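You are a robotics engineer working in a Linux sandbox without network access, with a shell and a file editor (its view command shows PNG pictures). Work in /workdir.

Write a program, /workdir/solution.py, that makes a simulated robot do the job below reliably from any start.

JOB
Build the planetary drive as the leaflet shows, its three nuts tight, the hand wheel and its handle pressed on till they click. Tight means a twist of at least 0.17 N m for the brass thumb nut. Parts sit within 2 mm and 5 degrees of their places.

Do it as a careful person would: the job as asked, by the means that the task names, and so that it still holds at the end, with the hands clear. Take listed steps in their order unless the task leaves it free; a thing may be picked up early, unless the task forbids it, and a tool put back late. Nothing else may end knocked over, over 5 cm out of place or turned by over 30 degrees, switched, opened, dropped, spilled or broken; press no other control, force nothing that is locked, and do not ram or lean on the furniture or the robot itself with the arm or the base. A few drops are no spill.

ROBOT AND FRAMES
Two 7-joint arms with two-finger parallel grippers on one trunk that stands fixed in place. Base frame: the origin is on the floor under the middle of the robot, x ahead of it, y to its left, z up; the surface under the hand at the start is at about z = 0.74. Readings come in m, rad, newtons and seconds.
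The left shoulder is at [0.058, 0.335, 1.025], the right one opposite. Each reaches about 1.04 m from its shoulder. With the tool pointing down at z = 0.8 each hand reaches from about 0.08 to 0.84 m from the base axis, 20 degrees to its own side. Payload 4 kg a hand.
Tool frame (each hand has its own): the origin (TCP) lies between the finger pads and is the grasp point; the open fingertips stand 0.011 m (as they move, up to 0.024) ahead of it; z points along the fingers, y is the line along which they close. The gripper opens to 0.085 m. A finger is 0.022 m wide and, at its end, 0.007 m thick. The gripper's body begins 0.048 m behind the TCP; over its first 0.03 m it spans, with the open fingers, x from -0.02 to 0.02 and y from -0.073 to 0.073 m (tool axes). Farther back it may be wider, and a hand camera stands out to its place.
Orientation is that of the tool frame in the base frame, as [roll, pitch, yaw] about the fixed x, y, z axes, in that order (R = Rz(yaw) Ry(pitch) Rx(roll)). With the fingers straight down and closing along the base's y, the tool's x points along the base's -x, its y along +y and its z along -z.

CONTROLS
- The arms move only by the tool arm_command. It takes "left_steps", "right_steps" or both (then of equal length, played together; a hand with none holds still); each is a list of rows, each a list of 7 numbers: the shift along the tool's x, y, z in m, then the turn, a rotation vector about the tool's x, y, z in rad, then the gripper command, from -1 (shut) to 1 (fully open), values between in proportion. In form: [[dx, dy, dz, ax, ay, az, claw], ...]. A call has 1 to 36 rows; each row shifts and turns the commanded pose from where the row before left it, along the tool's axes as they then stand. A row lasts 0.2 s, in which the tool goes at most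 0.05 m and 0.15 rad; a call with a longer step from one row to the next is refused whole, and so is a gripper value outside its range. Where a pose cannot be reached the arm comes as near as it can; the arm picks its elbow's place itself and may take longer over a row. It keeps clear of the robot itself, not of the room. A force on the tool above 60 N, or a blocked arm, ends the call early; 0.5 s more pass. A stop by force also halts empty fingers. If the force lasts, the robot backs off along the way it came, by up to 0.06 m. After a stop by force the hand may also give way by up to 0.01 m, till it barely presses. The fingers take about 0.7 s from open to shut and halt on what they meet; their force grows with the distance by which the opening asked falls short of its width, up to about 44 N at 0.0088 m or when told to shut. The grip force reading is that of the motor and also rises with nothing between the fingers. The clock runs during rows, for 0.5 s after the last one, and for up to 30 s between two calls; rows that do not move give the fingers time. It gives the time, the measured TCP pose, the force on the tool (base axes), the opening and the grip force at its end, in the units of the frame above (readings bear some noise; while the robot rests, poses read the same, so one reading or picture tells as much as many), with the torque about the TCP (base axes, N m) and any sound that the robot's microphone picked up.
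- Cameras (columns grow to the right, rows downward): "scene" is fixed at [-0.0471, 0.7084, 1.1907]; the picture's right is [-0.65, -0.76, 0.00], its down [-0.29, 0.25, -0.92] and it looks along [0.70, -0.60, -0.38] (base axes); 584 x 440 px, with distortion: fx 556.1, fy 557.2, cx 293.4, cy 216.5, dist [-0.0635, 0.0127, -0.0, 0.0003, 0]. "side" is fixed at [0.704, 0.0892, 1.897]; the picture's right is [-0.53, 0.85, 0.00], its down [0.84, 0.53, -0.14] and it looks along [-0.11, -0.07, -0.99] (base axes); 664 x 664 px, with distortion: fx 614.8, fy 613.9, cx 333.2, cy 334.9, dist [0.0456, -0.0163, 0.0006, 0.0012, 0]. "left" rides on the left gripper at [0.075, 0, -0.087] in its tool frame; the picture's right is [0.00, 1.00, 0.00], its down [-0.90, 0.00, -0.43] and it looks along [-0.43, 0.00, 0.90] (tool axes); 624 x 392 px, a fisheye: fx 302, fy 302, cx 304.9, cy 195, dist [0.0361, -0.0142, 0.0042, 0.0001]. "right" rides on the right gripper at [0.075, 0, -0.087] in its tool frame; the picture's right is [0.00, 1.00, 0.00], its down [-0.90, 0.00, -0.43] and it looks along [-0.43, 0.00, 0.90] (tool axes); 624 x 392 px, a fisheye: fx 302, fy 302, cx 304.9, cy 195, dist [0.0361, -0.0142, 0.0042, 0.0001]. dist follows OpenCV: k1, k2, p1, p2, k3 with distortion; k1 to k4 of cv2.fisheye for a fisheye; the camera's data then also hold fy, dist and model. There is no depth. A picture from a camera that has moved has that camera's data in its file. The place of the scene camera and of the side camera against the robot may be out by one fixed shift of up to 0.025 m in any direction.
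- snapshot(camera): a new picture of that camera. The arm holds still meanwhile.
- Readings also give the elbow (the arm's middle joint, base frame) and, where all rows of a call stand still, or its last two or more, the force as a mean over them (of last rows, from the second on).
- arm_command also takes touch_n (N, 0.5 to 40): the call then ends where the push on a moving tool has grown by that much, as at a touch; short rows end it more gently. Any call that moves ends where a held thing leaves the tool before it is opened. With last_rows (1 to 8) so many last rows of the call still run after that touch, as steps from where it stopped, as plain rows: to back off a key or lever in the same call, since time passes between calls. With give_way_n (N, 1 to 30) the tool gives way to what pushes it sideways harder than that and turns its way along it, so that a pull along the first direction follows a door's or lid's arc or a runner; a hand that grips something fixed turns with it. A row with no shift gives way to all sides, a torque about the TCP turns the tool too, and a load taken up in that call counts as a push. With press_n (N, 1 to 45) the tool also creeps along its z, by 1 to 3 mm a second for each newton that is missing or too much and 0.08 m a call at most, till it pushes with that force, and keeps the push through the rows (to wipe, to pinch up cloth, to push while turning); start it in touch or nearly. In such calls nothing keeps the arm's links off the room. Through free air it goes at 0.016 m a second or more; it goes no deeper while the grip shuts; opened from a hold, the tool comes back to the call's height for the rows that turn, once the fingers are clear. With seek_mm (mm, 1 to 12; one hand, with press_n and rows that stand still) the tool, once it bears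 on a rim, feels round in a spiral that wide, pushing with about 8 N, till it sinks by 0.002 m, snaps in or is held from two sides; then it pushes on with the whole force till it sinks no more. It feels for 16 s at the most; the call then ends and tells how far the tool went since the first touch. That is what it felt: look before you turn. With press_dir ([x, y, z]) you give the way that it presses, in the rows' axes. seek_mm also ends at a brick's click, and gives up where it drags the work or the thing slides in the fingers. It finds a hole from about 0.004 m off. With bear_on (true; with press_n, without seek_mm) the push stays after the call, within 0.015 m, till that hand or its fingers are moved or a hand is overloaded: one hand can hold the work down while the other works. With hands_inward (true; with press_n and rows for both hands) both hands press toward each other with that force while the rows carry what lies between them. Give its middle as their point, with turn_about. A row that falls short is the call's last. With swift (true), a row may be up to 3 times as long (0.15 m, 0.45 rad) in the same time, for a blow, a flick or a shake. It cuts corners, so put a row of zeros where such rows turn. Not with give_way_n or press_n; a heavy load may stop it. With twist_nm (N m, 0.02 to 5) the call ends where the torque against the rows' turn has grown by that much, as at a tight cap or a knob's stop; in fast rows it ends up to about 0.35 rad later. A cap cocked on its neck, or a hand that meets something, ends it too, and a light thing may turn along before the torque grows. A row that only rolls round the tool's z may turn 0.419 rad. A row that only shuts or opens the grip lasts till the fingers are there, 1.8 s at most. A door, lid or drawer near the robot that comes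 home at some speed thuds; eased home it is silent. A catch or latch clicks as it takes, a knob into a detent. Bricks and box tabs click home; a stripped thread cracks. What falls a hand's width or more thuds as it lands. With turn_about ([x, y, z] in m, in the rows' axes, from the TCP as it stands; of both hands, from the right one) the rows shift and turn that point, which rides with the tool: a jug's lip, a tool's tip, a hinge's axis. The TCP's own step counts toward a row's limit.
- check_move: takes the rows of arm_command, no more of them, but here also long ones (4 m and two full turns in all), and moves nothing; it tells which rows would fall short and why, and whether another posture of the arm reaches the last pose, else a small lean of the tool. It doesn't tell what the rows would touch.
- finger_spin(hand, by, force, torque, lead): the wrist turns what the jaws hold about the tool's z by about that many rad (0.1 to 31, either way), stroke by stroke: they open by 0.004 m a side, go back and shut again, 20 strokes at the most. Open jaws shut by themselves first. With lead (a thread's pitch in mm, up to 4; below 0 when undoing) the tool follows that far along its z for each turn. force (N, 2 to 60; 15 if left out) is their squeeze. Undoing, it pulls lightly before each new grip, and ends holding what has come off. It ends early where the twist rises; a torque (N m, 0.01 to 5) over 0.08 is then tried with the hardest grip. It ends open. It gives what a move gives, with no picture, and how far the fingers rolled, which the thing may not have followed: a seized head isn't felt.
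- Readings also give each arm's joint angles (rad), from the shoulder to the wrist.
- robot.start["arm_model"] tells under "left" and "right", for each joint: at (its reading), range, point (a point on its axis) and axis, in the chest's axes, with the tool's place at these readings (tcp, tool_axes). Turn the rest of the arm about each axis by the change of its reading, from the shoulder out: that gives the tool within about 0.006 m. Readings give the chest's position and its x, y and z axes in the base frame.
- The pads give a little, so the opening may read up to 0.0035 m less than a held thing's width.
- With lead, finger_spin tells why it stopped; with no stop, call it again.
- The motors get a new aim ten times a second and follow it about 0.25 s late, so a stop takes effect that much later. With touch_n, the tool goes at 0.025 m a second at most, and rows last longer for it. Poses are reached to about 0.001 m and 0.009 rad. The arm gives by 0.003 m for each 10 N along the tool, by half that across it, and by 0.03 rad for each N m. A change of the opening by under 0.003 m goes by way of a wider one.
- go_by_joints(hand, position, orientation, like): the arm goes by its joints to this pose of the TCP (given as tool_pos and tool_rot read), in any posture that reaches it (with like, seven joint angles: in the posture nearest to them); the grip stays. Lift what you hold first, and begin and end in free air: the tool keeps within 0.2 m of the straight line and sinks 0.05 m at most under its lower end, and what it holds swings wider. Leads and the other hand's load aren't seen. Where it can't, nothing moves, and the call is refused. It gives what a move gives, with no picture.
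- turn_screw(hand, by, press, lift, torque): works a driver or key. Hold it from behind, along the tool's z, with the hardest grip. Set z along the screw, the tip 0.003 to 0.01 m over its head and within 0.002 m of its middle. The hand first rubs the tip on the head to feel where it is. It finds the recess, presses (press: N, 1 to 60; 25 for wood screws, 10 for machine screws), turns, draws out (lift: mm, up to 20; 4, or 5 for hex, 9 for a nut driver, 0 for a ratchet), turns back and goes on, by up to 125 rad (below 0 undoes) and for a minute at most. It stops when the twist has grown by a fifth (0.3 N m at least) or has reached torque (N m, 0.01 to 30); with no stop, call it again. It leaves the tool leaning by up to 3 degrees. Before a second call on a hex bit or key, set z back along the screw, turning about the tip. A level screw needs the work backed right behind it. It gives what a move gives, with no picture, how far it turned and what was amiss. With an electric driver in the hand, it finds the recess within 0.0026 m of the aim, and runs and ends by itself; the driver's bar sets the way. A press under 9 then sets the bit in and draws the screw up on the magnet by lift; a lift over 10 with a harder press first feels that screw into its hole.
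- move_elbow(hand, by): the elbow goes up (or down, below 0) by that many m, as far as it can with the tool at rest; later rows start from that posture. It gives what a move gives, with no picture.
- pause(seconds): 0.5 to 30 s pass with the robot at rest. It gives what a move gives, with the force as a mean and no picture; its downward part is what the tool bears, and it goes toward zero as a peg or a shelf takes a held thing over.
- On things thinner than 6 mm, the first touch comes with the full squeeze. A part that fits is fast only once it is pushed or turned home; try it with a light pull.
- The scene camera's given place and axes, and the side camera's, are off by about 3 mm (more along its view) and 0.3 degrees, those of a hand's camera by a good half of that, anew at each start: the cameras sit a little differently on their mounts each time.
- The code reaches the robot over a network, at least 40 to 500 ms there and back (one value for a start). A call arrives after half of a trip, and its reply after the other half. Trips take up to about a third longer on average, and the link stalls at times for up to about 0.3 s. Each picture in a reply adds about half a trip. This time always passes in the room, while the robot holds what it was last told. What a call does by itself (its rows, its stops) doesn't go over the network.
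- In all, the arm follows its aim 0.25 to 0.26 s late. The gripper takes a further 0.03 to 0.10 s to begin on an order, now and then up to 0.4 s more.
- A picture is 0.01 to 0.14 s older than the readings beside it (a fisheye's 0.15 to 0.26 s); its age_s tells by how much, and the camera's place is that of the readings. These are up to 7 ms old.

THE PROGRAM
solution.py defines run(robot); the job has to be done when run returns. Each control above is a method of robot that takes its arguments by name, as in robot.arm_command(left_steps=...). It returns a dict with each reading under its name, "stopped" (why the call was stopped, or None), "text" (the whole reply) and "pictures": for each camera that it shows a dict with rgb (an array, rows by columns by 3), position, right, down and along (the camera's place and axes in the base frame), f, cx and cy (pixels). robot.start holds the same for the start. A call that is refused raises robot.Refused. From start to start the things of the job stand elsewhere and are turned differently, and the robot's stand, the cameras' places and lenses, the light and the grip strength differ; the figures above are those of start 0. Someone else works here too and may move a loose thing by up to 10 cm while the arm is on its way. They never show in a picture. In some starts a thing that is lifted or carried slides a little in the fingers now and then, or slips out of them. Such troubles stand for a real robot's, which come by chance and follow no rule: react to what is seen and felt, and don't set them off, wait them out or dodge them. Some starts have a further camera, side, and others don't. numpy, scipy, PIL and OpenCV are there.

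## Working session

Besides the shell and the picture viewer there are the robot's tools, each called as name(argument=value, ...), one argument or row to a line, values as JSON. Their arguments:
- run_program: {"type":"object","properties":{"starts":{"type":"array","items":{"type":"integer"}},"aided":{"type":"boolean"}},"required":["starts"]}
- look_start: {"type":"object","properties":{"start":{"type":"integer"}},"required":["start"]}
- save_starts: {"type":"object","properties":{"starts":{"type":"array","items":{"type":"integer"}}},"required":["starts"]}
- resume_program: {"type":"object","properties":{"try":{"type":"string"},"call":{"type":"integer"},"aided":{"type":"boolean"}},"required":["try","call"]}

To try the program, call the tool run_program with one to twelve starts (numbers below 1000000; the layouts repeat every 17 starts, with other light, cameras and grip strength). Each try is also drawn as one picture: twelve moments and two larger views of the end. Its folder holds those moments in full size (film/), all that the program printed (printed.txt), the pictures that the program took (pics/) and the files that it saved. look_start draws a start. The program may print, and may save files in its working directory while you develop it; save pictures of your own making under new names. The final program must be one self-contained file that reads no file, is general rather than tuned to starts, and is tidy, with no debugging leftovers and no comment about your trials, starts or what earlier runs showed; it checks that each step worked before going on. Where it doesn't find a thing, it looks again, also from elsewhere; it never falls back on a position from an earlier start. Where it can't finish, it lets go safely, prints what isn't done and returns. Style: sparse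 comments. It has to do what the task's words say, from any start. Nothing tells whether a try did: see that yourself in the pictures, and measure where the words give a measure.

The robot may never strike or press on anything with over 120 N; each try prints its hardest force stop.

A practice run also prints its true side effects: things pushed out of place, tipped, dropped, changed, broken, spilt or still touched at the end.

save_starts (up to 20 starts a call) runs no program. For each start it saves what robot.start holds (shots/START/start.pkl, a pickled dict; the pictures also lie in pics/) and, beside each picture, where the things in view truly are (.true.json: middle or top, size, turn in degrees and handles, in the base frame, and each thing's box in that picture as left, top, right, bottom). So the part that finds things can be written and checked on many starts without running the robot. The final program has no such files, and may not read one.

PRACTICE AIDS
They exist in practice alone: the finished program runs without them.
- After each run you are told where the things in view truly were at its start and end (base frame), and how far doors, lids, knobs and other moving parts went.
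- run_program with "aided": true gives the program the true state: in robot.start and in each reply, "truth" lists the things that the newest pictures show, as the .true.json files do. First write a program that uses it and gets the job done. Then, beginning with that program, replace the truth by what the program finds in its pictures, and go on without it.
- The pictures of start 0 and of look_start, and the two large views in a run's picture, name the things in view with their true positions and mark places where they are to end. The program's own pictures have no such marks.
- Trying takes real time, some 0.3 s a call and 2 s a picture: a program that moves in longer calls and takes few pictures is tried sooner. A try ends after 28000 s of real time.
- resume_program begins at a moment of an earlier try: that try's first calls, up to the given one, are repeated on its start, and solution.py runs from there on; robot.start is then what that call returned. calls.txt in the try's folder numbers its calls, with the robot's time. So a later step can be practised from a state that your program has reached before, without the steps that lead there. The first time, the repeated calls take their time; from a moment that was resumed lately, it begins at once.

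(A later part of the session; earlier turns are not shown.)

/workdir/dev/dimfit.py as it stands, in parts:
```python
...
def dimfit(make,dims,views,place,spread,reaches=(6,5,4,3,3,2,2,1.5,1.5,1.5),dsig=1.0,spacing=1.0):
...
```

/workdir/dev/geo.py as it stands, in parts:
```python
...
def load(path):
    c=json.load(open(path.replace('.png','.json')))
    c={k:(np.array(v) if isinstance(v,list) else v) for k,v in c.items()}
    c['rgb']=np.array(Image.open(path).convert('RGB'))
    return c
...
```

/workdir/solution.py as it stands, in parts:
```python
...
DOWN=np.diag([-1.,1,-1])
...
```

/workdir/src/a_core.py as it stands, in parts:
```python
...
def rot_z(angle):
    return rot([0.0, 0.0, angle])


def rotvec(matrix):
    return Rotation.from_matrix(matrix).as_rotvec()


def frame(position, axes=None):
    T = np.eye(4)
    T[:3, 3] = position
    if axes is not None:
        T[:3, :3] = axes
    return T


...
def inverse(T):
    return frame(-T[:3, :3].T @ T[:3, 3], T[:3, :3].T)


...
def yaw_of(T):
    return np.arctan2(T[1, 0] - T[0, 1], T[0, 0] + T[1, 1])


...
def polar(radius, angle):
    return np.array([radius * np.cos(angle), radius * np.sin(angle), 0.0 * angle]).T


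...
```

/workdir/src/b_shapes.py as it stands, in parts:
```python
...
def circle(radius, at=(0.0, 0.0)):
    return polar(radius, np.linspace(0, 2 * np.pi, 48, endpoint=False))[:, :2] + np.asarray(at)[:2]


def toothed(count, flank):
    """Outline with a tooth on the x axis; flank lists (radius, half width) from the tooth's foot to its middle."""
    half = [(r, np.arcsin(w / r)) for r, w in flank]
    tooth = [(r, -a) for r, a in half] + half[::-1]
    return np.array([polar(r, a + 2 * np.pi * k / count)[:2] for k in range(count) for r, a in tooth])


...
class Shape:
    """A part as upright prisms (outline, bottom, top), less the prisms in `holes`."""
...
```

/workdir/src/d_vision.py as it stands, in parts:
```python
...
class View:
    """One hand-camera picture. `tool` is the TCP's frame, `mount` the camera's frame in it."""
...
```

View /tmp/a.png

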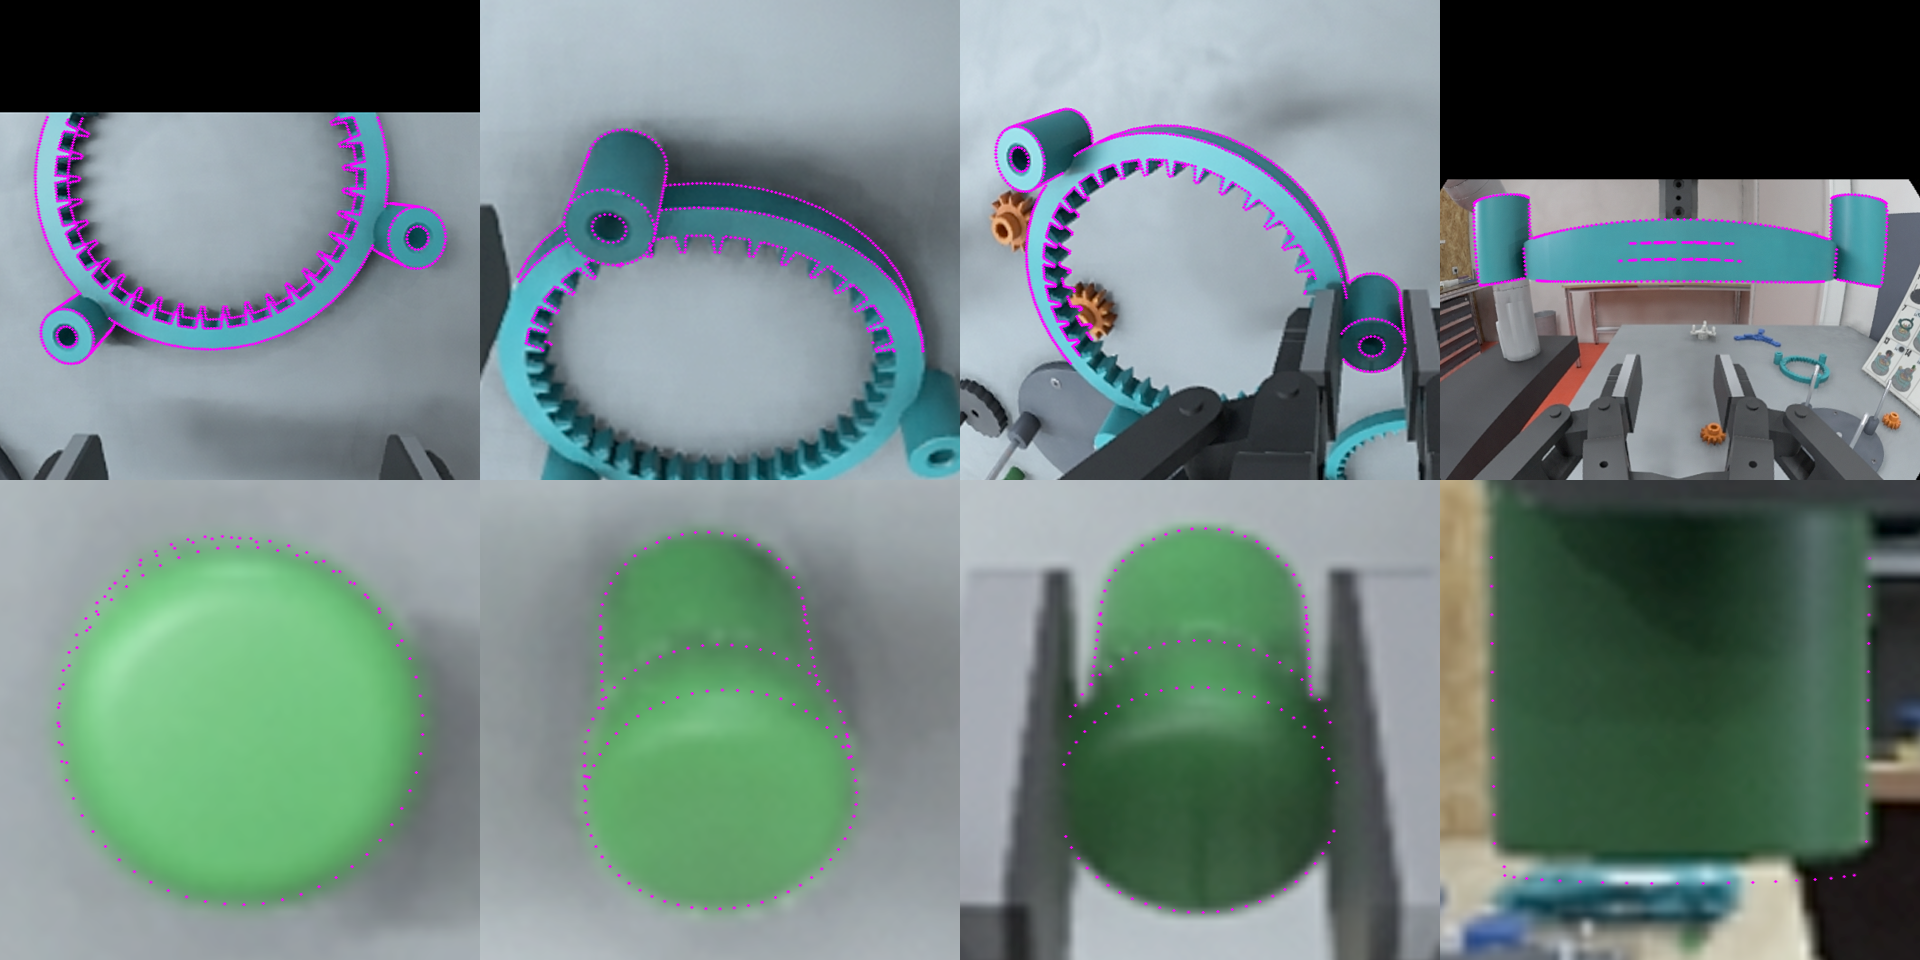

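```bash
cd /workdir; cat > src/c_parts.py <<'EOF'
STUD_CIRCLE, PIN_CIRCLE, WHEEL_PIN = 62.0, 30.0, 17.4
SPOKES = (0.0, THIRD, 2 * THIRD)
GEAR = toothed(12, [(12.0, 1.9), (14.0, 1.7), (15.6, 0.9), (17.0, 0.3)])


def carrier(plate):
    solids = [(circle(13), plate - 4.8, plate), (circle(4.7), plate, plate + 13.5)]
    for a in SPOKES:
        at = polar(PIN_CIRCLE, a)
        solids += [(bar(0, PIN_CIRCLE, 8, a), plate - 4.8, plate), (circle(8, at), plate - 4.8, plate),
                   (circle(3.9, at), plate, plate + 16.5)]
    return solids


def make_shapes():
    studs = [polar(STUD_CIRCLE, a) for a in SPOKES]
    ring_gaps = toothed(36, [(43.3, 3.25), (47.7, 2.9)]) @ rot_z(np.pi / 36)[:2, :2].T
    return {
        'base': Shape([(circle(73.9), 0, 7.8), (circle(7), 7.8, 9), (circle(4.5), 9, 16.3)]
                      + [(circle(8.85, s), 7.8, 30.4) for s in studs] + [(circle(2.8, s), 30.4, 94) for s in studs],
                      lines=[(circle(4, -s), 7.8) for s in studs], spacing=1.5),
        'bearing': Shape([(circle(12.9), 0, 7.8)], [(circle(5.2), 0, 7.8)], [(circle(10.9), 7.8), (circle(6.9), 7.8)]),
        'pulley carrier': Shape([(circle(19.7), 0, 14)] + carrier(18.8)),
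        'ring': Shape([(circle(55), 0, 10)] + [(circle(8.9, s), 0, 24.6) for s in studs],
                      [(ring_gaps, 0, 10)] + [(circle(3.35, s), 0, 24.6) for s in studs], spacing=1.3),
        'planet': Shape([(GEAR, 0.4, 10), (circle(7.75), 10, 18)], [(circle(4.25), 0.4, 18)]),
        'sun carrier': Shape([(GEAR, 0.4, 10), (circle(10), 10, 20.2)] + carrier(25)),
        'sun': Shape([(GEAR, 0.4, 10), (circle(9.8), 10, 24.3), (circle(4.8), 24.3, 41.2), (circle(3.9), 41.2, 49.6)]),
        'bridge': Shape([(circle(18.75), 0, 6.9)] + [(bar(0, STUD_CIRCLE, 6.85, a), 0, 6.9) for a in SPOKES]
                        + [(bar(20.4, 43.3, 4.7, a), 6.9, 12.7) for a in SPOKES]
                        + [(circle(9.85, s), 0, 6.9) for s in studs],
                        [(circle(13.7), 2.5, 6.9), (circle(6.7), 0, 2.5)] + [(circle(3.7, s), 0, 6.9) for s in studs],
                        spacing=1.3),
        'nut': Shape([(circle(8), 0, 5), (circle(11.5), 5, 14.7)], [(circle(3.55), 0, 14.7)]),
        'wheel': Shape([(circle(26.5), 0, 11.7), (circle(3.8, (WHEEL_PIN, 0)), 11.7, 26.5)], [(circle(4.05), 0, 11.7)]),
        'handle': Shape([(circle(7.9), 0, 18), (circle(9.3), 18, 23.8)]),
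    }


EOF
cat > src/f_arm.py <<'EOF'
# ---------------------------------------------------------------- arms

REACH, WRIST = 729.0, 309.5
YAW_TOP = 0.45
MOUNT = frame([75.2, 0.0, -87.4], np.array([[0.0, -0.903, -0.43], [1.0, 0.0, 0.0], [0.0, -0.43, 0.903]]) @ np.diag(
    [1.0, 1 / np.hypot(0.903, 0.43), 1 / np.hypot(0.903, 0.43)]))


def tool_frame(position, yaw=0.0, pitch=0.0):
    """Fingers down, turned by yaw; a positive pitch swings them away from the camera's side."""
    return frame(position, rot_z(yaw) @ rot([0.0, -pitch, 0.0]) @ DOWN)


def yaw_and_lean(T):
    """The yaw is unwrapped to the range that the wrist can turn through."""
    axis = np.cross(-UP, T[:3, 2])
    lean = axis * np.arccos(np.clip(-T[2, 2], -1, 1)) / (np.linalg.norm(axis) + 1e-12)
    yaw = yaw_of(rot(-lean) @ T[:3, :3] @ DOWN)
    return YAW_TOP - (YAW_TOP - yaw) % (2 * np.pi), lean


def between(A, B, shares):
    (yaw_a, lean_a), (yaw_b, lean_b) = yaw_and_lean(A), yaw_and_lean(B)
    return [frame(A[:3, 3] + s * (B[:3, 3] - A[:3, 3]),
                  rot(lean_a + s * (lean_b - lean_a)) @ rot_z(yaw_a + s * (yaw_b - yaw_a)) @ DOWN) for s in shares]


class Arm:
    def __init__(self, robot, side):
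        self.robot, self.side = robot, side
        self.sign = 1 if side == 'left' else -1
        self.shoulder = np.array([57.6, 334.8 * self.sign, 1024.8])
        self.mount = MOUNT
        self.read(robot.start)
        self.aim, self.asked = self.tool, 85.0 if self.opening > 80 else self.opening

    def read(self, reply):
        self.reply = reply
        self.tool = frame(1000 * np.array(reply[self.side + '_tool_pos']),
                          Rotation.from_euler('xyz', reply[self.side + '_tool_rot']).as_matrix())
        self.opening = 1000 * reply[self.side + '_grip_width']
        self.force = np.array(reply[self.side + '_force'])
        self.torque = np.array(reply[self.side + '_ft_torque'])
        return reply

    def stretch(self, T):
        return np.linalg.norm(T[:3, 3] - WRIST * T[:3, 2] - self.shoulder)

    def leaned(self, T):
        """T, leaning toward the shoulder as far as it takes to be in reach."""
        axis = np.cross(T[:3, 2], T[:3, 3] - self.shoulder)
        step = rot(0.004 * axis / np.linalg.norm(axis))
        for _ in range(250):
            if self.stretch(T) <= REACH:
                break
            T = frame(T[:3, 3], step @ T[:3, :3])
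        return T

    def row(self, step=np.eye(4)):
        return [*map(float, step[:3, 3] / 1000), *map(float, rotvec(step[:3, :3])), self.asked / 42.5 - 1]

    def rows(self, path, speed=220.0):
        rows, at = [], self.aim
        for goal in path:
            (yaw_a, lean_a), (yaw_b, lean_b) = yaw_and_lean(at), yaw_and_lean(goal)
            turn = np.hypot(yaw_b - yaw_a, np.linalg.norm(lean_b - lean_a))
            count = int(np.ceil(max(np.linalg.norm(goal[:3, 3] - at[:3, 3]) / (0.2 * speed), turn / 0.13, 0.5)))
            for T in between(at, goal, np.arange(1, count + 1) / count):
                rows.append(self.row(inverse(at) @ T))
                at = T
        return rows

    def send(self, rows, **options):
        """Plays the rows and keeps track of the commanded pose. False where the call was stopped."""
        for first in range(0, len(rows), 36):
            batch = rows[first:first + 36]
            self.read(self.robot.arm_command(**{self.side + '_steps': batch}, **options))
            for r in batch:
                self.aim = self.aim @ frame(1000 * np.array(r[:3]), rot(r[3:6]))
            if self.reply['stopped'] or 'press_n' in options:
                self.aim = self.tool
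            if self.reply['stopped']:
                return False
        return True

    def move(self, *path, speed=220.0, opening=None, rest=0, **options):
        if opening is not None:
            self.asked = opening
        return self.send(self.rows(path, speed) + [self.row()] * rest, **options)

    def grip(self, opening):
        self.asked = opening
        self.send([self.row()] * 2)

    def look(self):
        picture = self.robot.snapshot(camera=self.side)['pictures'][self.side]
        return View(picture, self.tool, self.mount, self.opening)


EOF
cat > dev/z_dev.py <<'EOF'
import pickle as _pk
_LOG=open('log.txt','w')
def log(*a): print(*a,file=_LOG,flush=True)
_N=[0]
_look=Arm.look
def _look2(self):
    v=_look(self); _N[0]+=1; v.n=_N[0]
    _pk.dump(dict(png=cv2.imencode('.png',v.rgb)[1],f=v.focal[0],fy=v.focal[1],cx=v.centre[0],cy=v.centre[1],dist=v.dist,tool=v.tool,mount=v.mount,opening=v.opening,side=self.side),open(f'w_{_N[0]:03d}.pkl','wb'))
    log(f'   [look {_N[0]} {self.side}]')
    return v
Arm.look=_look2
EOF
cat >> dev/dv.py <<'EOF'
def rundir(D): return sorted(glob.glob(f'/workdir/runs/{D}*'))[0]
def wv(D,n):
    c=pickle.load(open(f'{rundir(D)}/w_{n:03d}.pkl','rb')); c['rgb']=cv2.imdecode(c['png'],1)
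    v=View(c,c['tool'],c['mount'],c['opening']); v.side=c['side']; return v
EOF
cat > /tmp/main.py <<'EOF'
def run(robot):
    arms=[Arm(robot,s) for s in('left','right')]
    for a in arms:
        a.look()
    for a in arms:
        y=300 if a.sign>0 else -220
        for x,pitch in ((390,0),(560,0.1),(700,0.4)):
            T=a.leaned(tool_frame([x,y,960+40*pitch],0,pitch)); a.move(T,rest=1); a.look(); log(np.round(a.tool[:3,3]-T[:3,3],1),a.reply[a.side+'_joint angles'])
        if a.sign<0: a.move(tool_frame([480,40,960],0,0.1),rest=1); a.look()
        a.move(tool_frame([330,430*a.sign,1000],-0.5))
EOF
cat src/[a-f]_*.py dev/z_dev.py /tmp/main.py > solution.py; python3 -c "
exec(open('solution.py').read()); print(MOUNT, tool_frame([0,0,0],0,0.4))"; rm -f log.txt
```

```text
[[  0.          -0.90286052  -0.42993358  75.2       ]
 [  1.           0.           0.           0.        ]
 [  0.          -0.42993358   0.90286052 -87.4       ]
 [  0.           0.           0.           1.        ]] [[-0.92106099  0.          0.38941834  0.        ]
 [ 0.          1.          0.          0.        ]
 [-0.38941834  0.         -0.92106099  0.        ]
 [ 0.          0.          0.          1.        ]]
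```

run_program(
  starts=[17,18,20,23,24,25,27,31],
)

```text
start 17: the program ran to its end; ended at 20 s after 18 calls; force stops 0; side effects: none; picture: runs/006_start17/film.png
truly, at the start (base frame, m): ball bearing middle [0.509, -0.032, 0.744], turned 148.0 degrees; ball bearing middle [0.714, -0.407, 0.744], turned -123.0 degrees; pulley carrier middle [0.525, 0.461, 0.758], turned 170.0 degrees; sun carrier middle [0.763, -0.18, 0.761], turned 162.0 degrees; ring gear middle [0.53, 0.214, 0.752], turned -14.0 degrees; planet gear middle [0.553, -0.172, 0.749], turned 59.0 degrees; planet gear middle [0.497, 0.077, 0.749], turned 150.0 degrees; planet gear middle [0.507, -0.287, 0.749], turned 26.0 degrees; ring gear middle [0.726, 0.253, 0.752], turned -69.0 degrees; planet gear middle [0.559, 0.098, 0.749], turned -92.0 degrees; planet gear middle [0.794, 0.051, 0.749], turned 85.0 degrees; planet gear middle [0.568, -0.364, 0.749], turned -60.0 degrees; sun gear middle [0.636, -0.25, 0.765], turned -54.0 degrees; bearing bridge middle [0.66, 0.44, 0.746], turned 94.0 degrees; brass thumb nut middle [0.93, -0.317, 0.747], turned 83.0 degrees; brass thumb nut middle [0.84, -0.241, 0.747], turned -47.0 degrees
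truly, at the end (base frame, m): ball bearing middle [0.509, -0.032, 0.744], turned 148.0 degrees; ball bearing middle [0.714, -0.407, 0.744], turned -123.0 degrees; pulley carrier middle [0.525, 0.461, 0.758], turned 170.0 degrees; sun carrier middle [0.763, -0.18, 0.761], turned 162.0 degrees; ring gear middle [0.53, 0.214, 0.752], turned -14.0 degrees; planet gear middle [0.553, -0.172, 0.749], turned 59.0 degrees; planet gear middle [0.497, 0.077, 0.749], turned 150.0 degrees; planet gear middle [0.507, -0.287, 0.749], turned 26.0 degrees; ring gear middle [0.726, 0.253, 0.752], turned -69.0 degrees; planet gear middle [0.559, 0.098, 0.749], turned -92.0 degrees; planet gear middle [0.794, 0.051, 0.749], turned 85.0 degrees; planet gear middle [0.568, -0.364, 0.749], turned -60.0 degrees; sun gear middle [0.636, -0.25, 0.765], turned -54.0 degrees; bearing bridge middle [0.66, 0.44, 0.746], turned 94.0 degrees; brass thumb nut middle [0.93, -0.317, 0.747], turned 83.0 degrees; brass thumb nut middle [0.84, -0.241, 0.747], turned -47.0 degrees

start 18: the program ran to its end; ended at 24 s after 18 calls; force stops 0; side effects: none; picture: runs/006_start18/film.png
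truly, at the start (base frame, m): ball bearing middle [0.734, -0.114, 0.744], turned -53.0 degrees; ball bearing middle [0.31, -0.272, 0.744], turned -156.0 degrees; pulley carrier middle [0.513, 0.395, 0.758], turned 99.0 degrees; sun carrier middle [0.714, 0.002, 0.761], turned -137.0 degrees; ring gear middle [0.516, 0.198, 0.752], turned 117.0 degrees; planet gear middle [0.8, -0.314, 0.749], turned -35.0 degrees; planet gear middle [0.797, -0.072, 0.749], turned 168.0 degrees; planet gear middle [0.569, -0.217, 0.749], turned -111.0 degrees; ring gear middle [0.729, 0.186, 0.752], turned -102.0 degrees; planet gear middle [0.48, -0.018, 0.749], turned 116.0 degrees; planet gear middle [0.503, -0.163, 0.749], turned 71.0 degrees; planet gear middle [0.706, -0.393, 0.749], turned 117.0 degrees; sun gear middle [0.679, -0.144, 0.765], turned 158.0 degrees; bearing bridge middle [0.816, 0.367, 0.746], turned -72.0 degrees; brass thumb nut middle [0.375, -0.273, 0.747], turned 55.0 degrees; brass thumb nut middle [0.918, -0.31, 0.747], turned 64.0 degrees
truly, at the end (base frame, m): ball bearing middle [0.734, -0.114, 0.744], turned -53.0 degrees; ball bearing middle [0.31, -0.272, 0.744], turned -156.0 degrees; pulley carrier middle [0.513, 0.395, 0.758], turned 99.0 degrees; sun carrier middle [0.714, 0.002, 0.761], turned -137.0 degrees; ring gear middle [0.516, 0.198, 0.752], turned 117.0 degrees; planet gear middle [0.8, -0.314, 0.749], turned -35.0 degrees; planet gear middle [0.797, -0.072, 0.749], turned 168.0 degrees; planet gear middle [0.569, -0.217, 0.749], turned -111.0 degrees; ring gear middle [0.729, 0.186, 0.752], turned -102.0 degrees; planet gear middle [0.48, -0.018, 0.749], turned 116.0 degrees; planet gear middle [0.503, -0.163, 0.749], turned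 71.0 degrees; planet gear middle [0.706, -0.393, 0.749], turned 117.0 degrees; sun gear middle [0.679, -0.144, 0.765], turned 158.0 degrees; bearing bridge middle [0.816, 0.367, 0.746], turned -72.0 degrees; brass thumb nut middle [0.375, -0.273, 0.747], turned 55.0 degrees; brass thumb nut middle [0.918, -0.31, 0.747], turned 64.0 degrees

start 20: the program ran to its end; ended at 22 s after 18 calls; force stops 0; side effects: none; picture: runs/006_start20/film.png
truly, at the start (base frame, m): ball bearing middle [0.488, -0.233, 0.744], turned -73.0 degrees; ball bearing middle [0.691, -0.114, 0.744], turned -151.0 degrees; pulley carrier middle [0.469, 0.441, 0.758], turned -80.0 degrees; sun carrier middle [0.454, -0.147, 0.761], turned 131.0 degrees; ring gear middle [0.471, 0.241, 0.752], turned 171.0 degrees; planet gear middle [0.724, 0.037, 0.749], turned -167.0 degrees; planet gear middle [0.491, 0.02, 0.749], turned -65.0 degrees; planet gear middle [0.375, -0.3, 0.749], turned -173.0 degrees; ring gear middle [0.65, 0.177, 0.752], turned -20.0 degrees; planet gear middle [0.649, -0.294, 0.749], turned 13.0 degrees; planet gear middle [0.467, -0.331, 0.749], turned -174.0 degrees; planet gear middle [0.59, -0.374, 0.749], turned -106.0 degrees; sun gear middle [0.711, -0.188, 0.765], turned -26.0 degrees; bearing bridge middle [0.892, 0.294, 0.746], turned -37.0 degrees; brass thumb nut middle [0.571, -0.319, 0.747], turned 46.0 degrees; brass thumb nut middle [0.706, -0.306, 0.747], turned -36.0 degrees
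truly, at the end (base frame, m): ball bearing middle [0.488, -0.233, 0.744], turned -73.0 degrees; ball bearing middle [0.691, -0.114, 0.744], turned -151.0 degrees; pulley carrier middle [0.469, 0.441, 0.758], turned -80.0 degrees; sun carrier middle [0.454, -0.147, 0.761], turned 131.0 degrees; ring gear middle [0.471, 0.241, 0.752], turned 171.0 degrees; planet gear middle [0.724, 0.037, 0.749], turned -167.0 degrees; planet gear middle [0.491, 0.02, 0.749], turned -65.0 degrees; planet gear middle [0.375, -0.3, 0.749], turned -173.0 degrees; ring gear middle [0.65, 0.177, 0.752], turned -20.0 degrees; planet gear middle [0.649, -0.294, 0.749], turned 13.0 degrees; planet gear middle [0.467, -0.331, 0.749], turned -174.0 degrees; planet gear middle [0.59, -0.374, 0.749], turned -106.0 degrees; sun gear middle [0.711, -0.188, 0.765], turned -26.0 degrees; bearing bridge middle [0.892, 0.294, 0.746], turned -37.0 degrees; brass thumb nut middle [0.571, -0.319, 0.747], turned 46.0 degrees; brass thumb nut middle [0.706, -0.306, 0.747], turned -36.0 degrees

start 23: the program ran to its end; ended at 26 s after 18 calls; force stops 0; side effects: none; picture: runs/006_start23/film.png
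truly, at the start (base frame, m): ball bearing middle [0.429, -0.006, 0.744], turned -155.0 degrees; ball bearing middle [0.944, -0.108, 0.744], turned 54.0 degrees; pulley carrier middle [0.432, 0.336, 0.758], turned 92.0 degrees; sun carrier middle [0.707, -0.299, 0.761], turned 160.0 degrees; ring gear middle [0.384, 0.134, 0.752], turned -74.0 degrees; planet gear middle [0.663, -0.035, 0.749], turned -77.0 degrees; planet gear middle [0.585, -0.231, 0.749], turned 159.0 degrees; planet gear middle [0.615, -0.338, 0.749], turned -117.0 degrees; ring gear middle [0.659, 0.286, 0.752], turned 82.0 degrees; planet gear middle [0.55, -0.105, 0.749], turned 135.0 degrees; planet gear middle [0.713, -0.145, 0.749], turned 104.0 degrees; planet gear middle [0.712, -0.2, 0.749], turned -89.0 degrees; sun gear middle [0.742, -0.057, 0.765], turned -51.0 degrees; bearing bridge middle [0.773, 0.505, 0.746], turned -50.0 degrees; brass thumb nut middle [0.38, -0.084, 0.747], turned 89.0 degrees; brass thumb nut middle [0.785, 0.009, 0.747], turned 134.0 degrees
truly, at the end (base frame, m): ball bearing middle [0.429, -0.006, 0.744], turned -155.0 degrees; ball bearing middle [0.944, -0.108, 0.744], turned 54.0 degrees; pulley carrier middle [0.432, 0.336, 0.758], turned 92.0 degrees; sun carrier middle [0.707, -0.299, 0.761], turned 160.0 degrees; ring gear middle [0.384, 0.134, 0.752], turned -74.0 degrees; planet gear middle [0.663, -0.035, 0.749], turned -77.0 degrees; planet gear middle [0.585, -0.231, 0.749], turned 159.0 degrees; planet gear middle [0.615, -0.338, 0.749], turned -117.0 degrees; ring gear middle [0.659, 0.286, 0.752], turned 82.0 degrees; planet gear middle [0.55, -0.105, 0.749], turned 135.0 degrees; planet gear middle [0.713, -0.145, 0.749], turned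 104.0 degrees; planet gear middle [0.712, -0.2, 0.749], turned -89.0 degrees; sun gear middle [0.742, -0.057, 0.765], turned -51.0 degrees; bearing bridge middle [0.773, 0.505, 0.746], turned -50.0 degrees; brass thumb nut middle [0.38, -0.084, 0.747], turned 89.0 degrees; brass thumb nut middle [0.785, 0.009, 0.747], turned 134.0 degrees

start 24: the program ran to its end; ended at 21 s after 18 calls; force stops 0; side effects: none; picture: runs/006_start24/film.png
truly, at the start (base frame, m): ball bearing middle [0.586, -0.053, 0.744], turned 90.0 degrees; ball bearing middle [0.931, -0.174, 0.744], turned 14.0 degrees; pulley carrier middle [0.614, 0.471, 0.758], turned -165.0 degrees; sun carrier middle [0.482, 0.052, 0.761], turned 18.0 degrees; ring gear middle [0.529, 0.228, 0.752], turned 128.0 degrees; planet gear middle [0.725, 0.121, 0.749], turned 170.0 degrees; planet gear middle [0.673, -0.066, 0.749], turned 172.0 degrees; planet gear middle [0.601, -0.181, 0.749], turned -67.0 degrees; ring gear middle [0.701, 0.292, 0.752], turned -91.0 degrees; planet gear middle [0.532, -0.153, 0.749], turned 7.0 degrees; planet gear middle [0.853, -0.344, 0.749], turned 31.0 degrees; planet gear middle [0.673, -0.004, 0.749], turned 15.0 degrees; sun gear middle [0.549, -0.314, 0.765], turned 66.0 degrees; bearing bridge middle [0.797, 0.449, 0.746], turned 159.0 degrees; brass thumb nut middle [0.72, 0.069, 0.747], turned -115.0 degrees; brass thumb nut middle [0.74, 0.02, 0.747], turned -170.0 degrees
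truly, at the end (base frame, m): ball bearing middle [0.586, -0.053, 0.744], turned 90.0 degrees; ball bearing middle [0.931, -0.174, 0.744], turned 14.0 degrees; pulley carrier middle [0.614, 0.471, 0.758], turned -165.0 degrees; sun carrier middle [0.482, 0.052, 0.761], turned 18.0 degrees; ring gear middle [0.529, 0.228, 0.752], turned 128.0 degrees; planet gear middle [0.725, 0.121, 0.749], turned 170.0 degrees; planet gear middle [0.673, -0.066, 0.749], turned 172.0 degrees; planet gear middle [0.601, -0.181, 0.749], turned -67.0 degrees; ring gear middle [0.701, 0.292, 0.752], turned -91.0 degrees; planet gear middle [0.532, -0.153, 0.749], turned 7.0 degrees; planet gear middle [0.853, -0.344, 0.749], turned 31.0 degrees; planet gear middle [0.673, -0.004, 0.749], turned 15.0 degrees; sun gear middle [0.549, -0.314, 0.765], turned 66.0 degrees; bearing bridge middle [0.797, 0.449, 0.746], turned 159.0 degrees; brass thumb nut middle [0.72, 0.069, 0.747], turned -115.0 degrees; brass thumb nut middle [0.74, 0.02, 0.747], turned -170.0 degrees

start 25: the program ran to its end; ended at 24 s after 18 calls; force stops 0; side effects: none; picture: runs/006_start25/film.png
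truly, at the start (base frame, m): ball bearing middle [0.584, -0.332, 0.744], turned 16.0 degrees; ball bearing middle [0.574, -0.069, 0.744], turned -28.0 degrees; pulley carrier middle [0.61, 0.496, 0.758], turned 173.0 degrees; sun carrier middle [0.795, 0.051, 0.761], turned 167.0 degrees; ring gear middle [0.586, 0.323, 0.752], turned 22.0 degrees; planet gear middle [0.764, -0.144, 0.749], turned 136.0 degrees; planet gear middle [0.46, -0.035, 0.749], turned -169.0 degrees; planet gear middle [0.915, -0.234, 0.749], turned 58.0 degrees; ring gear middle [0.771, 0.356, 0.752], turned 73.0 degrees; planet gear middle [0.425, -0.183, 0.749], turned 59.0 degrees; planet gear middle [0.848, 0.235, 0.749], turned -159.0 degrees; planet gear middle [0.771, -0.041, 0.749], turned 120.0 degrees; sun gear middle [0.659, -0.284, 0.765], turned 158.0 degrees; bearing bridge middle [0.84, 0.52, 0.746], turned -172.0 degrees; brass thumb nut middle [0.453, -0.118, 0.747], turned -3.0 degrees; brass thumb nut middle [0.564, 0.07, 0.747], turned 153.0 degrees
truly, at the end (base frame, m): ball bearing middle [0.584, -0.332, 0.744], turned 16.0 degrees; ball bearing middle [0.574, -0.069, 0.744], turned -28.0 degrees; pulley carrier middle [0.61, 0.496, 0.758], turned 173.0 degrees; sun carrier middle [0.795, 0.051, 0.761], turned 167.0 degrees; ring gear middle [0.586, 0.323, 0.752], turned 22.0 degrees; planet gear middle [0.764, -0.144, 0.749], turned 136.0 degrees; planet gear middle [0.46, -0.035, 0.749], turned -169.0 degrees; planet gear middle [0.915, -0.234, 0.749], turned 58.0 degrees; ring gear middle [0.771, 0.356, 0.752], turned 73.0 degrees; planet gear middle [0.425, -0.183, 0.749], turned 59.0 degrees; planet gear middle [0.848, 0.235, 0.749], turned -159.0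 degrees; planet gear middle [0.771, -0.041, 0.749], turned 120.0 degrees; sun gear middle [0.659, -0.284, 0.765], turned 158.0 degrees; bearing bridge middle [0.84, 0.52, 0.746], turned -172.0 degrees; brass thumb nut middle [0.453, -0.118, 0.747], turned -3.0 degrees; brass thumb nut middle [0.564, 0.07, 0.747], turned 153.0 degrees

start 27: the program ran to its end; ended at 24 s after 18 calls; force stops 0; side effects: none; picture: runs/006_start27/film.png
truly, at the start (base frame, m): ball bearing middle [0.522, -0.008, 0.744], turned 99.0 degrees; ball bearing middle [0.576, -0.297, 0.744], turned 95.0 degrees; pulley carrier middle [0.552, 0.234, 0.758], turned 74.0 degrees; sun carrier middle [0.654, -0.097, 0.761], turned 1.0 degrees; ring gear middle [0.463, 0.407, 0.752], turned -93.0 degrees; planet gear middle [0.467, -0.048, 0.749], turned -79.0 degrees; planet gear middle [0.763, -0.03, 0.749], turned 37.0 degrees; planet gear middle [0.971, -0.217, 0.749], turned -173.0 degrees; ring gear middle [0.73, 0.248, 0.752], turned 153.0 degrees; planet gear middle [0.458, 0.013, 0.749], turned -170.0 degrees; planet gear middle [0.465, 0.146, 0.749], turned 20.0 degrees; planet gear middle [0.534, -0.133, 0.749], turned 62.0 degrees; sun gear middle [0.606, -0.222, 0.765], turned 38.0 degrees; bearing bridge middle [0.723, 0.466, 0.746], turned -3.0 degrees; brass thumb nut middle [0.737, -0.344, 0.747], turned -1.0 degrees; brass thumb nut middle [0.663, -0.181, 0.747], turned 144.0 degrees
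truly, at the end (base frame, m): ball bearing middle [0.522, -0.008, 0.744], turned 99.0 degrees; ball bearing middle [0.576, -0.297, 0.744], turned 95.0 degrees; pulley carrier middle [0.552, 0.234, 0.758], turned 74.0 degrees; sun carrier middle [0.654, -0.097, 0.761], turned 1.0 degrees; ring gear middle [0.463, 0.407, 0.752], turned -93.0 degrees; planet gear middle [0.467, -0.048, 0.749], turned -79.0 degrees; planet gear middle [0.763, -0.03, 0.749], turned 37.0 degrees; planet gear middle [0.971, -0.217, 0.749], turned -173.0 degrees; ring gear middle [0.73, 0.248, 0.752], turned 153.0 degrees; planet gear middle [0.458, 0.013, 0.749], turned -170.0 degrees; planet gear middle [0.465, 0.146, 0.749], turned 20.0 degrees; planet gear middle [0.534, -0.133, 0.749], turned 62.0 degrees; sun gear middle [0.606, -0.222, 0.765], turned 38.0 degrees; bearing bridge middle [0.723, 0.466, 0.746], turned -3.0 degrees; brass thumb nut middle [0.737, -0.344, 0.747], turned -1.0 degrees; brass thumb nut middle [0.663, -0.181, 0.747], turned 144.0 degrees

start 31: the program ran to its end; ended at 20 s after 18 calls; force stops 0; side effects: none; picture: runs/006_start31/film.png
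truly, at the start (base frame, m): ball bearing middle [0.458, -0.113, 0.744], turned -45.0 degrees; ball bearing middle [0.671, -0.114, 0.744], turned -48.0 degrees; pulley carrier middle [0.543, 0.412, 0.758], turned 90.0 degrees; sun carrier middle [0.49, 0.059, 0.761], turned -21.0 degrees; ring gear middle [0.56, 0.199, 0.752], turned -8.0 degrees; planet gear middle [0.758, -0.251, 0.749], turned 132.0 degrees; planet gear middle [0.399, -0.156, 0.749], turned -157.0 degrees; planet gear middle [0.601, -0.366, 0.749], turned -132.0 degrees; ring gear middle [0.759, 0.199, 0.752], turned 19.0 degrees; planet gear middle [0.743, -0.184, 0.749], turned -17.0 degrees; planet gear middle [0.805, -0.005, 0.749], turned 65.0 degrees; planet gear middle [0.957, -0.285, 0.749], turned -134.0 degrees; sun gear middle [0.659, -0.445, 0.765], turned 10.0 degrees; bearing bridge middle [0.808, 0.375, 0.746], turned 0.0 degrees; brass thumb nut middle [0.847, -0.231, 0.747], turned -166.0 degrees; brass thumb nut middle [0.742, 0.065, 0.747], turned 12.0 degrees
truly, at the end (base frame, m): ball bearing middle [0.458, -0.113, 0.744], turned -45.0 degrees; ball bearing middle [0.671, -0.114, 0.744], turned -48.0 degrees; pulley carrier middle [0.543, 0.412, 0.758], turned 90.0 degrees; sun carrier middle [0.49, 0.059, 0.761], turned -21.0 degrees; ring gear middle [0.56, 0.199, 0.752], turned -8.0 degrees; planet gear middle [0.758, -0.251, 0.749], turned 132.0 degrees; planet gear middle [0.399, -0.156, 0.749], turned -157.0 degrees; planet gear middle [0.601, -0.366, 0.749], turned -132.0 degrees; ring gear middle [0.759, 0.199, 0.752], turned 19.0 degrees; planet gear middle [0.743, -0.184, 0.749], turned -17.0 degrees; planet gear middle [0.805, -0.005, 0.749], turned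 65.0 degrees; planet gear middle [0.957, -0.285, 0.749], turned -134.0 degrees; sun gear middle [0.659, -0.445, 0.765], turned 10.0 degrees; bearing bridge middle [0.808, 0.375, 0.746], turned 0.0 degrees; brass thumb nut middle [0.847, -0.231, 0.747], turned -166.0 degrees; brass thumb nut middle [0.742, 0.065, 0.747], turned 12.0 degrees
```

```bash
cd /workdir; ls runs; cat runs/006*/log.txt | grep -v look
```

```text
002_start0
003_start0
004_start0
005_start0
006_start17
006_start18
006_start20
006_start23
006_start24
006_start25
006_start27
006_start31
[-3.5  1.2  1.4] [-0.62, 0.239, -0.841, 1.97, 0.211, 1.018, 2.822]
[0.9 1.6 0.1] [-0.391, 0.565, -0.726, 1.52, 0.431, 1.117, 2.728]
[-0.9 -0.5  0.1] [-0.305, 0.665, -0.654, 1.361, 0.592, 0.887, 2.679]
[ 0.8  0.6 -1.3] [-0.436, 0.344, -0.972, 1.916, 0.326, 1.049, 2.468]
[ 3.  -0.9  0.2] [-0.258, 0.628, -0.826, 1.468, 0.534, 1.178, 2.499]
[ 1.3 -1.3 -0.8] [-0.18, 0.717, -0.731, 1.306, 0.724, 0.967, 2.477]
[0.8 0.7 0.5] [-0.232, 0.183, -0.368, 1.97, 0.077, 1.002, 2.969]
[-0.1  1.8 -0.5] [-0.162, 0.482, -0.337, 1.538, 0.195, 1.058, 2.92]
[ 0.   1.  -1.2] [-0.11, 0.597, -0.279, 1.37, 0.265, 0.806, 2.902]
[0.3 1.8 0. ] [-0.555, 0.44, -1.196, 1.911, 0.459, 1.105, 2.32]
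[ 0.6  1.  -0.3] [-0.337, 0.693, -1.007, 1.475, 0.66, 1.229, 2.398]
[-0.3 -1.2 -0.5] [-0.253, 0.768, -0.901, 1.312, 0.867, 1.026, 2.395]
[-1.1  0.2 -0.3] [-0.461, 0.213, -0.644, 1.97, 0.15, 1.005, 2.887]
[ 0.4  0.3 -1.7] [-0.304, 0.525, -0.571, 1.532, 0.333, 1.079, 2.803]
[ 0.3  0.9 -0.8] [-0.241, 0.637, -0.518, 1.361, 0.469, 0.85, 2.759]
[ 0.4  0.5 -0.5] [-0.597, 0.503, -1.297, 1.911, 0.536, 1.141, 2.236]
[ 1.7  0.5 -1.3] [-0.368, 0.735, -1.094, 1.477, 0.73, 1.262, 2.349]
[-0.2 -0.5 -1.4] [-0.284, 0.808, -1.0, 1.311, 0.958, 1.075, 2.349]
[-0.2  1.2 -0.3] [-0.866, 0.424, -1.267, 1.958, 0.456, 1.094, 2.546]
[-2.8  0.7 -0.7] [-0.545, 0.677, -1.049, 1.532, 0.66, 1.204, 2.539]
[ 0.   0.3 -0.4] [-0.431, 0.766, -0.949, 1.349, 0.852, 1.0, 2.527]
[ 2.7 -1.7  1.2] [-0.272, 0.274, -0.721, 1.913, 0.209, 1.03, 2.604]
[1.9 0.3 1.1] [-0.161, 0.565, -0.628, 1.477, 0.393, 1.126, 2.608]
[-0.6 -0.8  1.9] [-0.094, 0.661, -0.55, 1.318, 0.569, 0.908, 2.569]
[-0.3 -0.2 -0.6] [-0.503, 0.225, -0.7, 1.969, 0.169, 1.007, 2.864]
[ 1.3 -1.3 -1.9] [-0.326, 0.538, -0.616, 1.531, 0.365, 1.086, 2.775]
[ 1.1 -0.7 -0.9] [-0.257, 0.646, -0.557, 1.36, 0.508, 0.857, 2.731]
[ 0.6  0.3 -0.4] [-0.574, 0.463, -1.234, 1.911, 0.489, 1.117, 2.29]
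[ 0.4 -0.2 -0.9] [-0.353, 0.705, -1.04, 1.48, 0.688, 1.237, 2.381]
[ 0.4  0.2 -0.5] [-0.265, 0.791, -0.951, 1.306, 0.911, 1.056, 2.37]
[ 1.1 -1.3  1.5] [-0.908, 0.576, -1.47, 1.95, 0.618, 1.201, 2.346]
[1.3 1.5 0.3] [-0.593, 0.775, -1.225, 1.511, 0.799, 1.302, 2.443]
[-0.8 -1.3 -1.3] [-0.494, 0.85, -1.145, 1.354, 1.025, 1.093, 2.431]
[-1.3 -0.6 -1.5] [-0.559, 0.429, -1.185, 1.922, 0.452, 1.093, 2.33]
[ 0.6 -0.2 -4.6] [-0.332, 0.691, -0.991, 1.485, 0.66, 1.215, 2.398]
[ 0.1 -2.3 -2.3] [-0.25, 0.766, -0.888, 1.316, 0.86, 1.018, 2.395]
[ 0.3 -0.3  0. ] [1.044, 0.269, 1.182, 2.011, -0.29, 1.044, -2.868]
[ 0.5  0.4 -0.1] [0.67, 0.597, 0.997, 1.566, -0.557, 1.175, -2.721]
[-0.1  0.8  0.2] [0.562, 0.696, 0.922, 1.403, -0.738, 0.946, -2.676]
[-0.7  0.  -0.6] [-0.112, 0.236, -0.52, 1.927, 0.136, 1.012, 2.672]
[ 0.  -1.  -1.2] [-0.065, 0.527, -0.457, 1.492, 0.286, 1.089, 2.691]
[ 0.8  0.7 -0.1] [0.002, 0.634, -0.367, 1.319, 0.417, 0.866, 2.667]
[-1.5  0.9  0.7] [-0.689, 0.274, -0.946, 1.965, 0.26, 1.026, 2.766]
[ 1.4 -0.1  0.7] [-0.428, 0.588, -0.803, 1.517, 0.485, 1.138, 2.681]
[ 0.2  0.5 -0.2] [-0.342, 0.686, -0.726, 1.36, 0.654, 0.904, 2.644]
[-2.2 -1.6  0.5] [-0.639, 0.583, -1.424, 1.918, 0.625, 1.203, 2.131]
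[-0.9  0.  -0.7] [-0.403, 0.785, -1.204, 1.48, 0.812, 1.318, 2.286]
[-0.2  0.5 -0.3] [-0.314, 0.855, -1.11, 1.309, 1.052, 1.136, 2.302]
```

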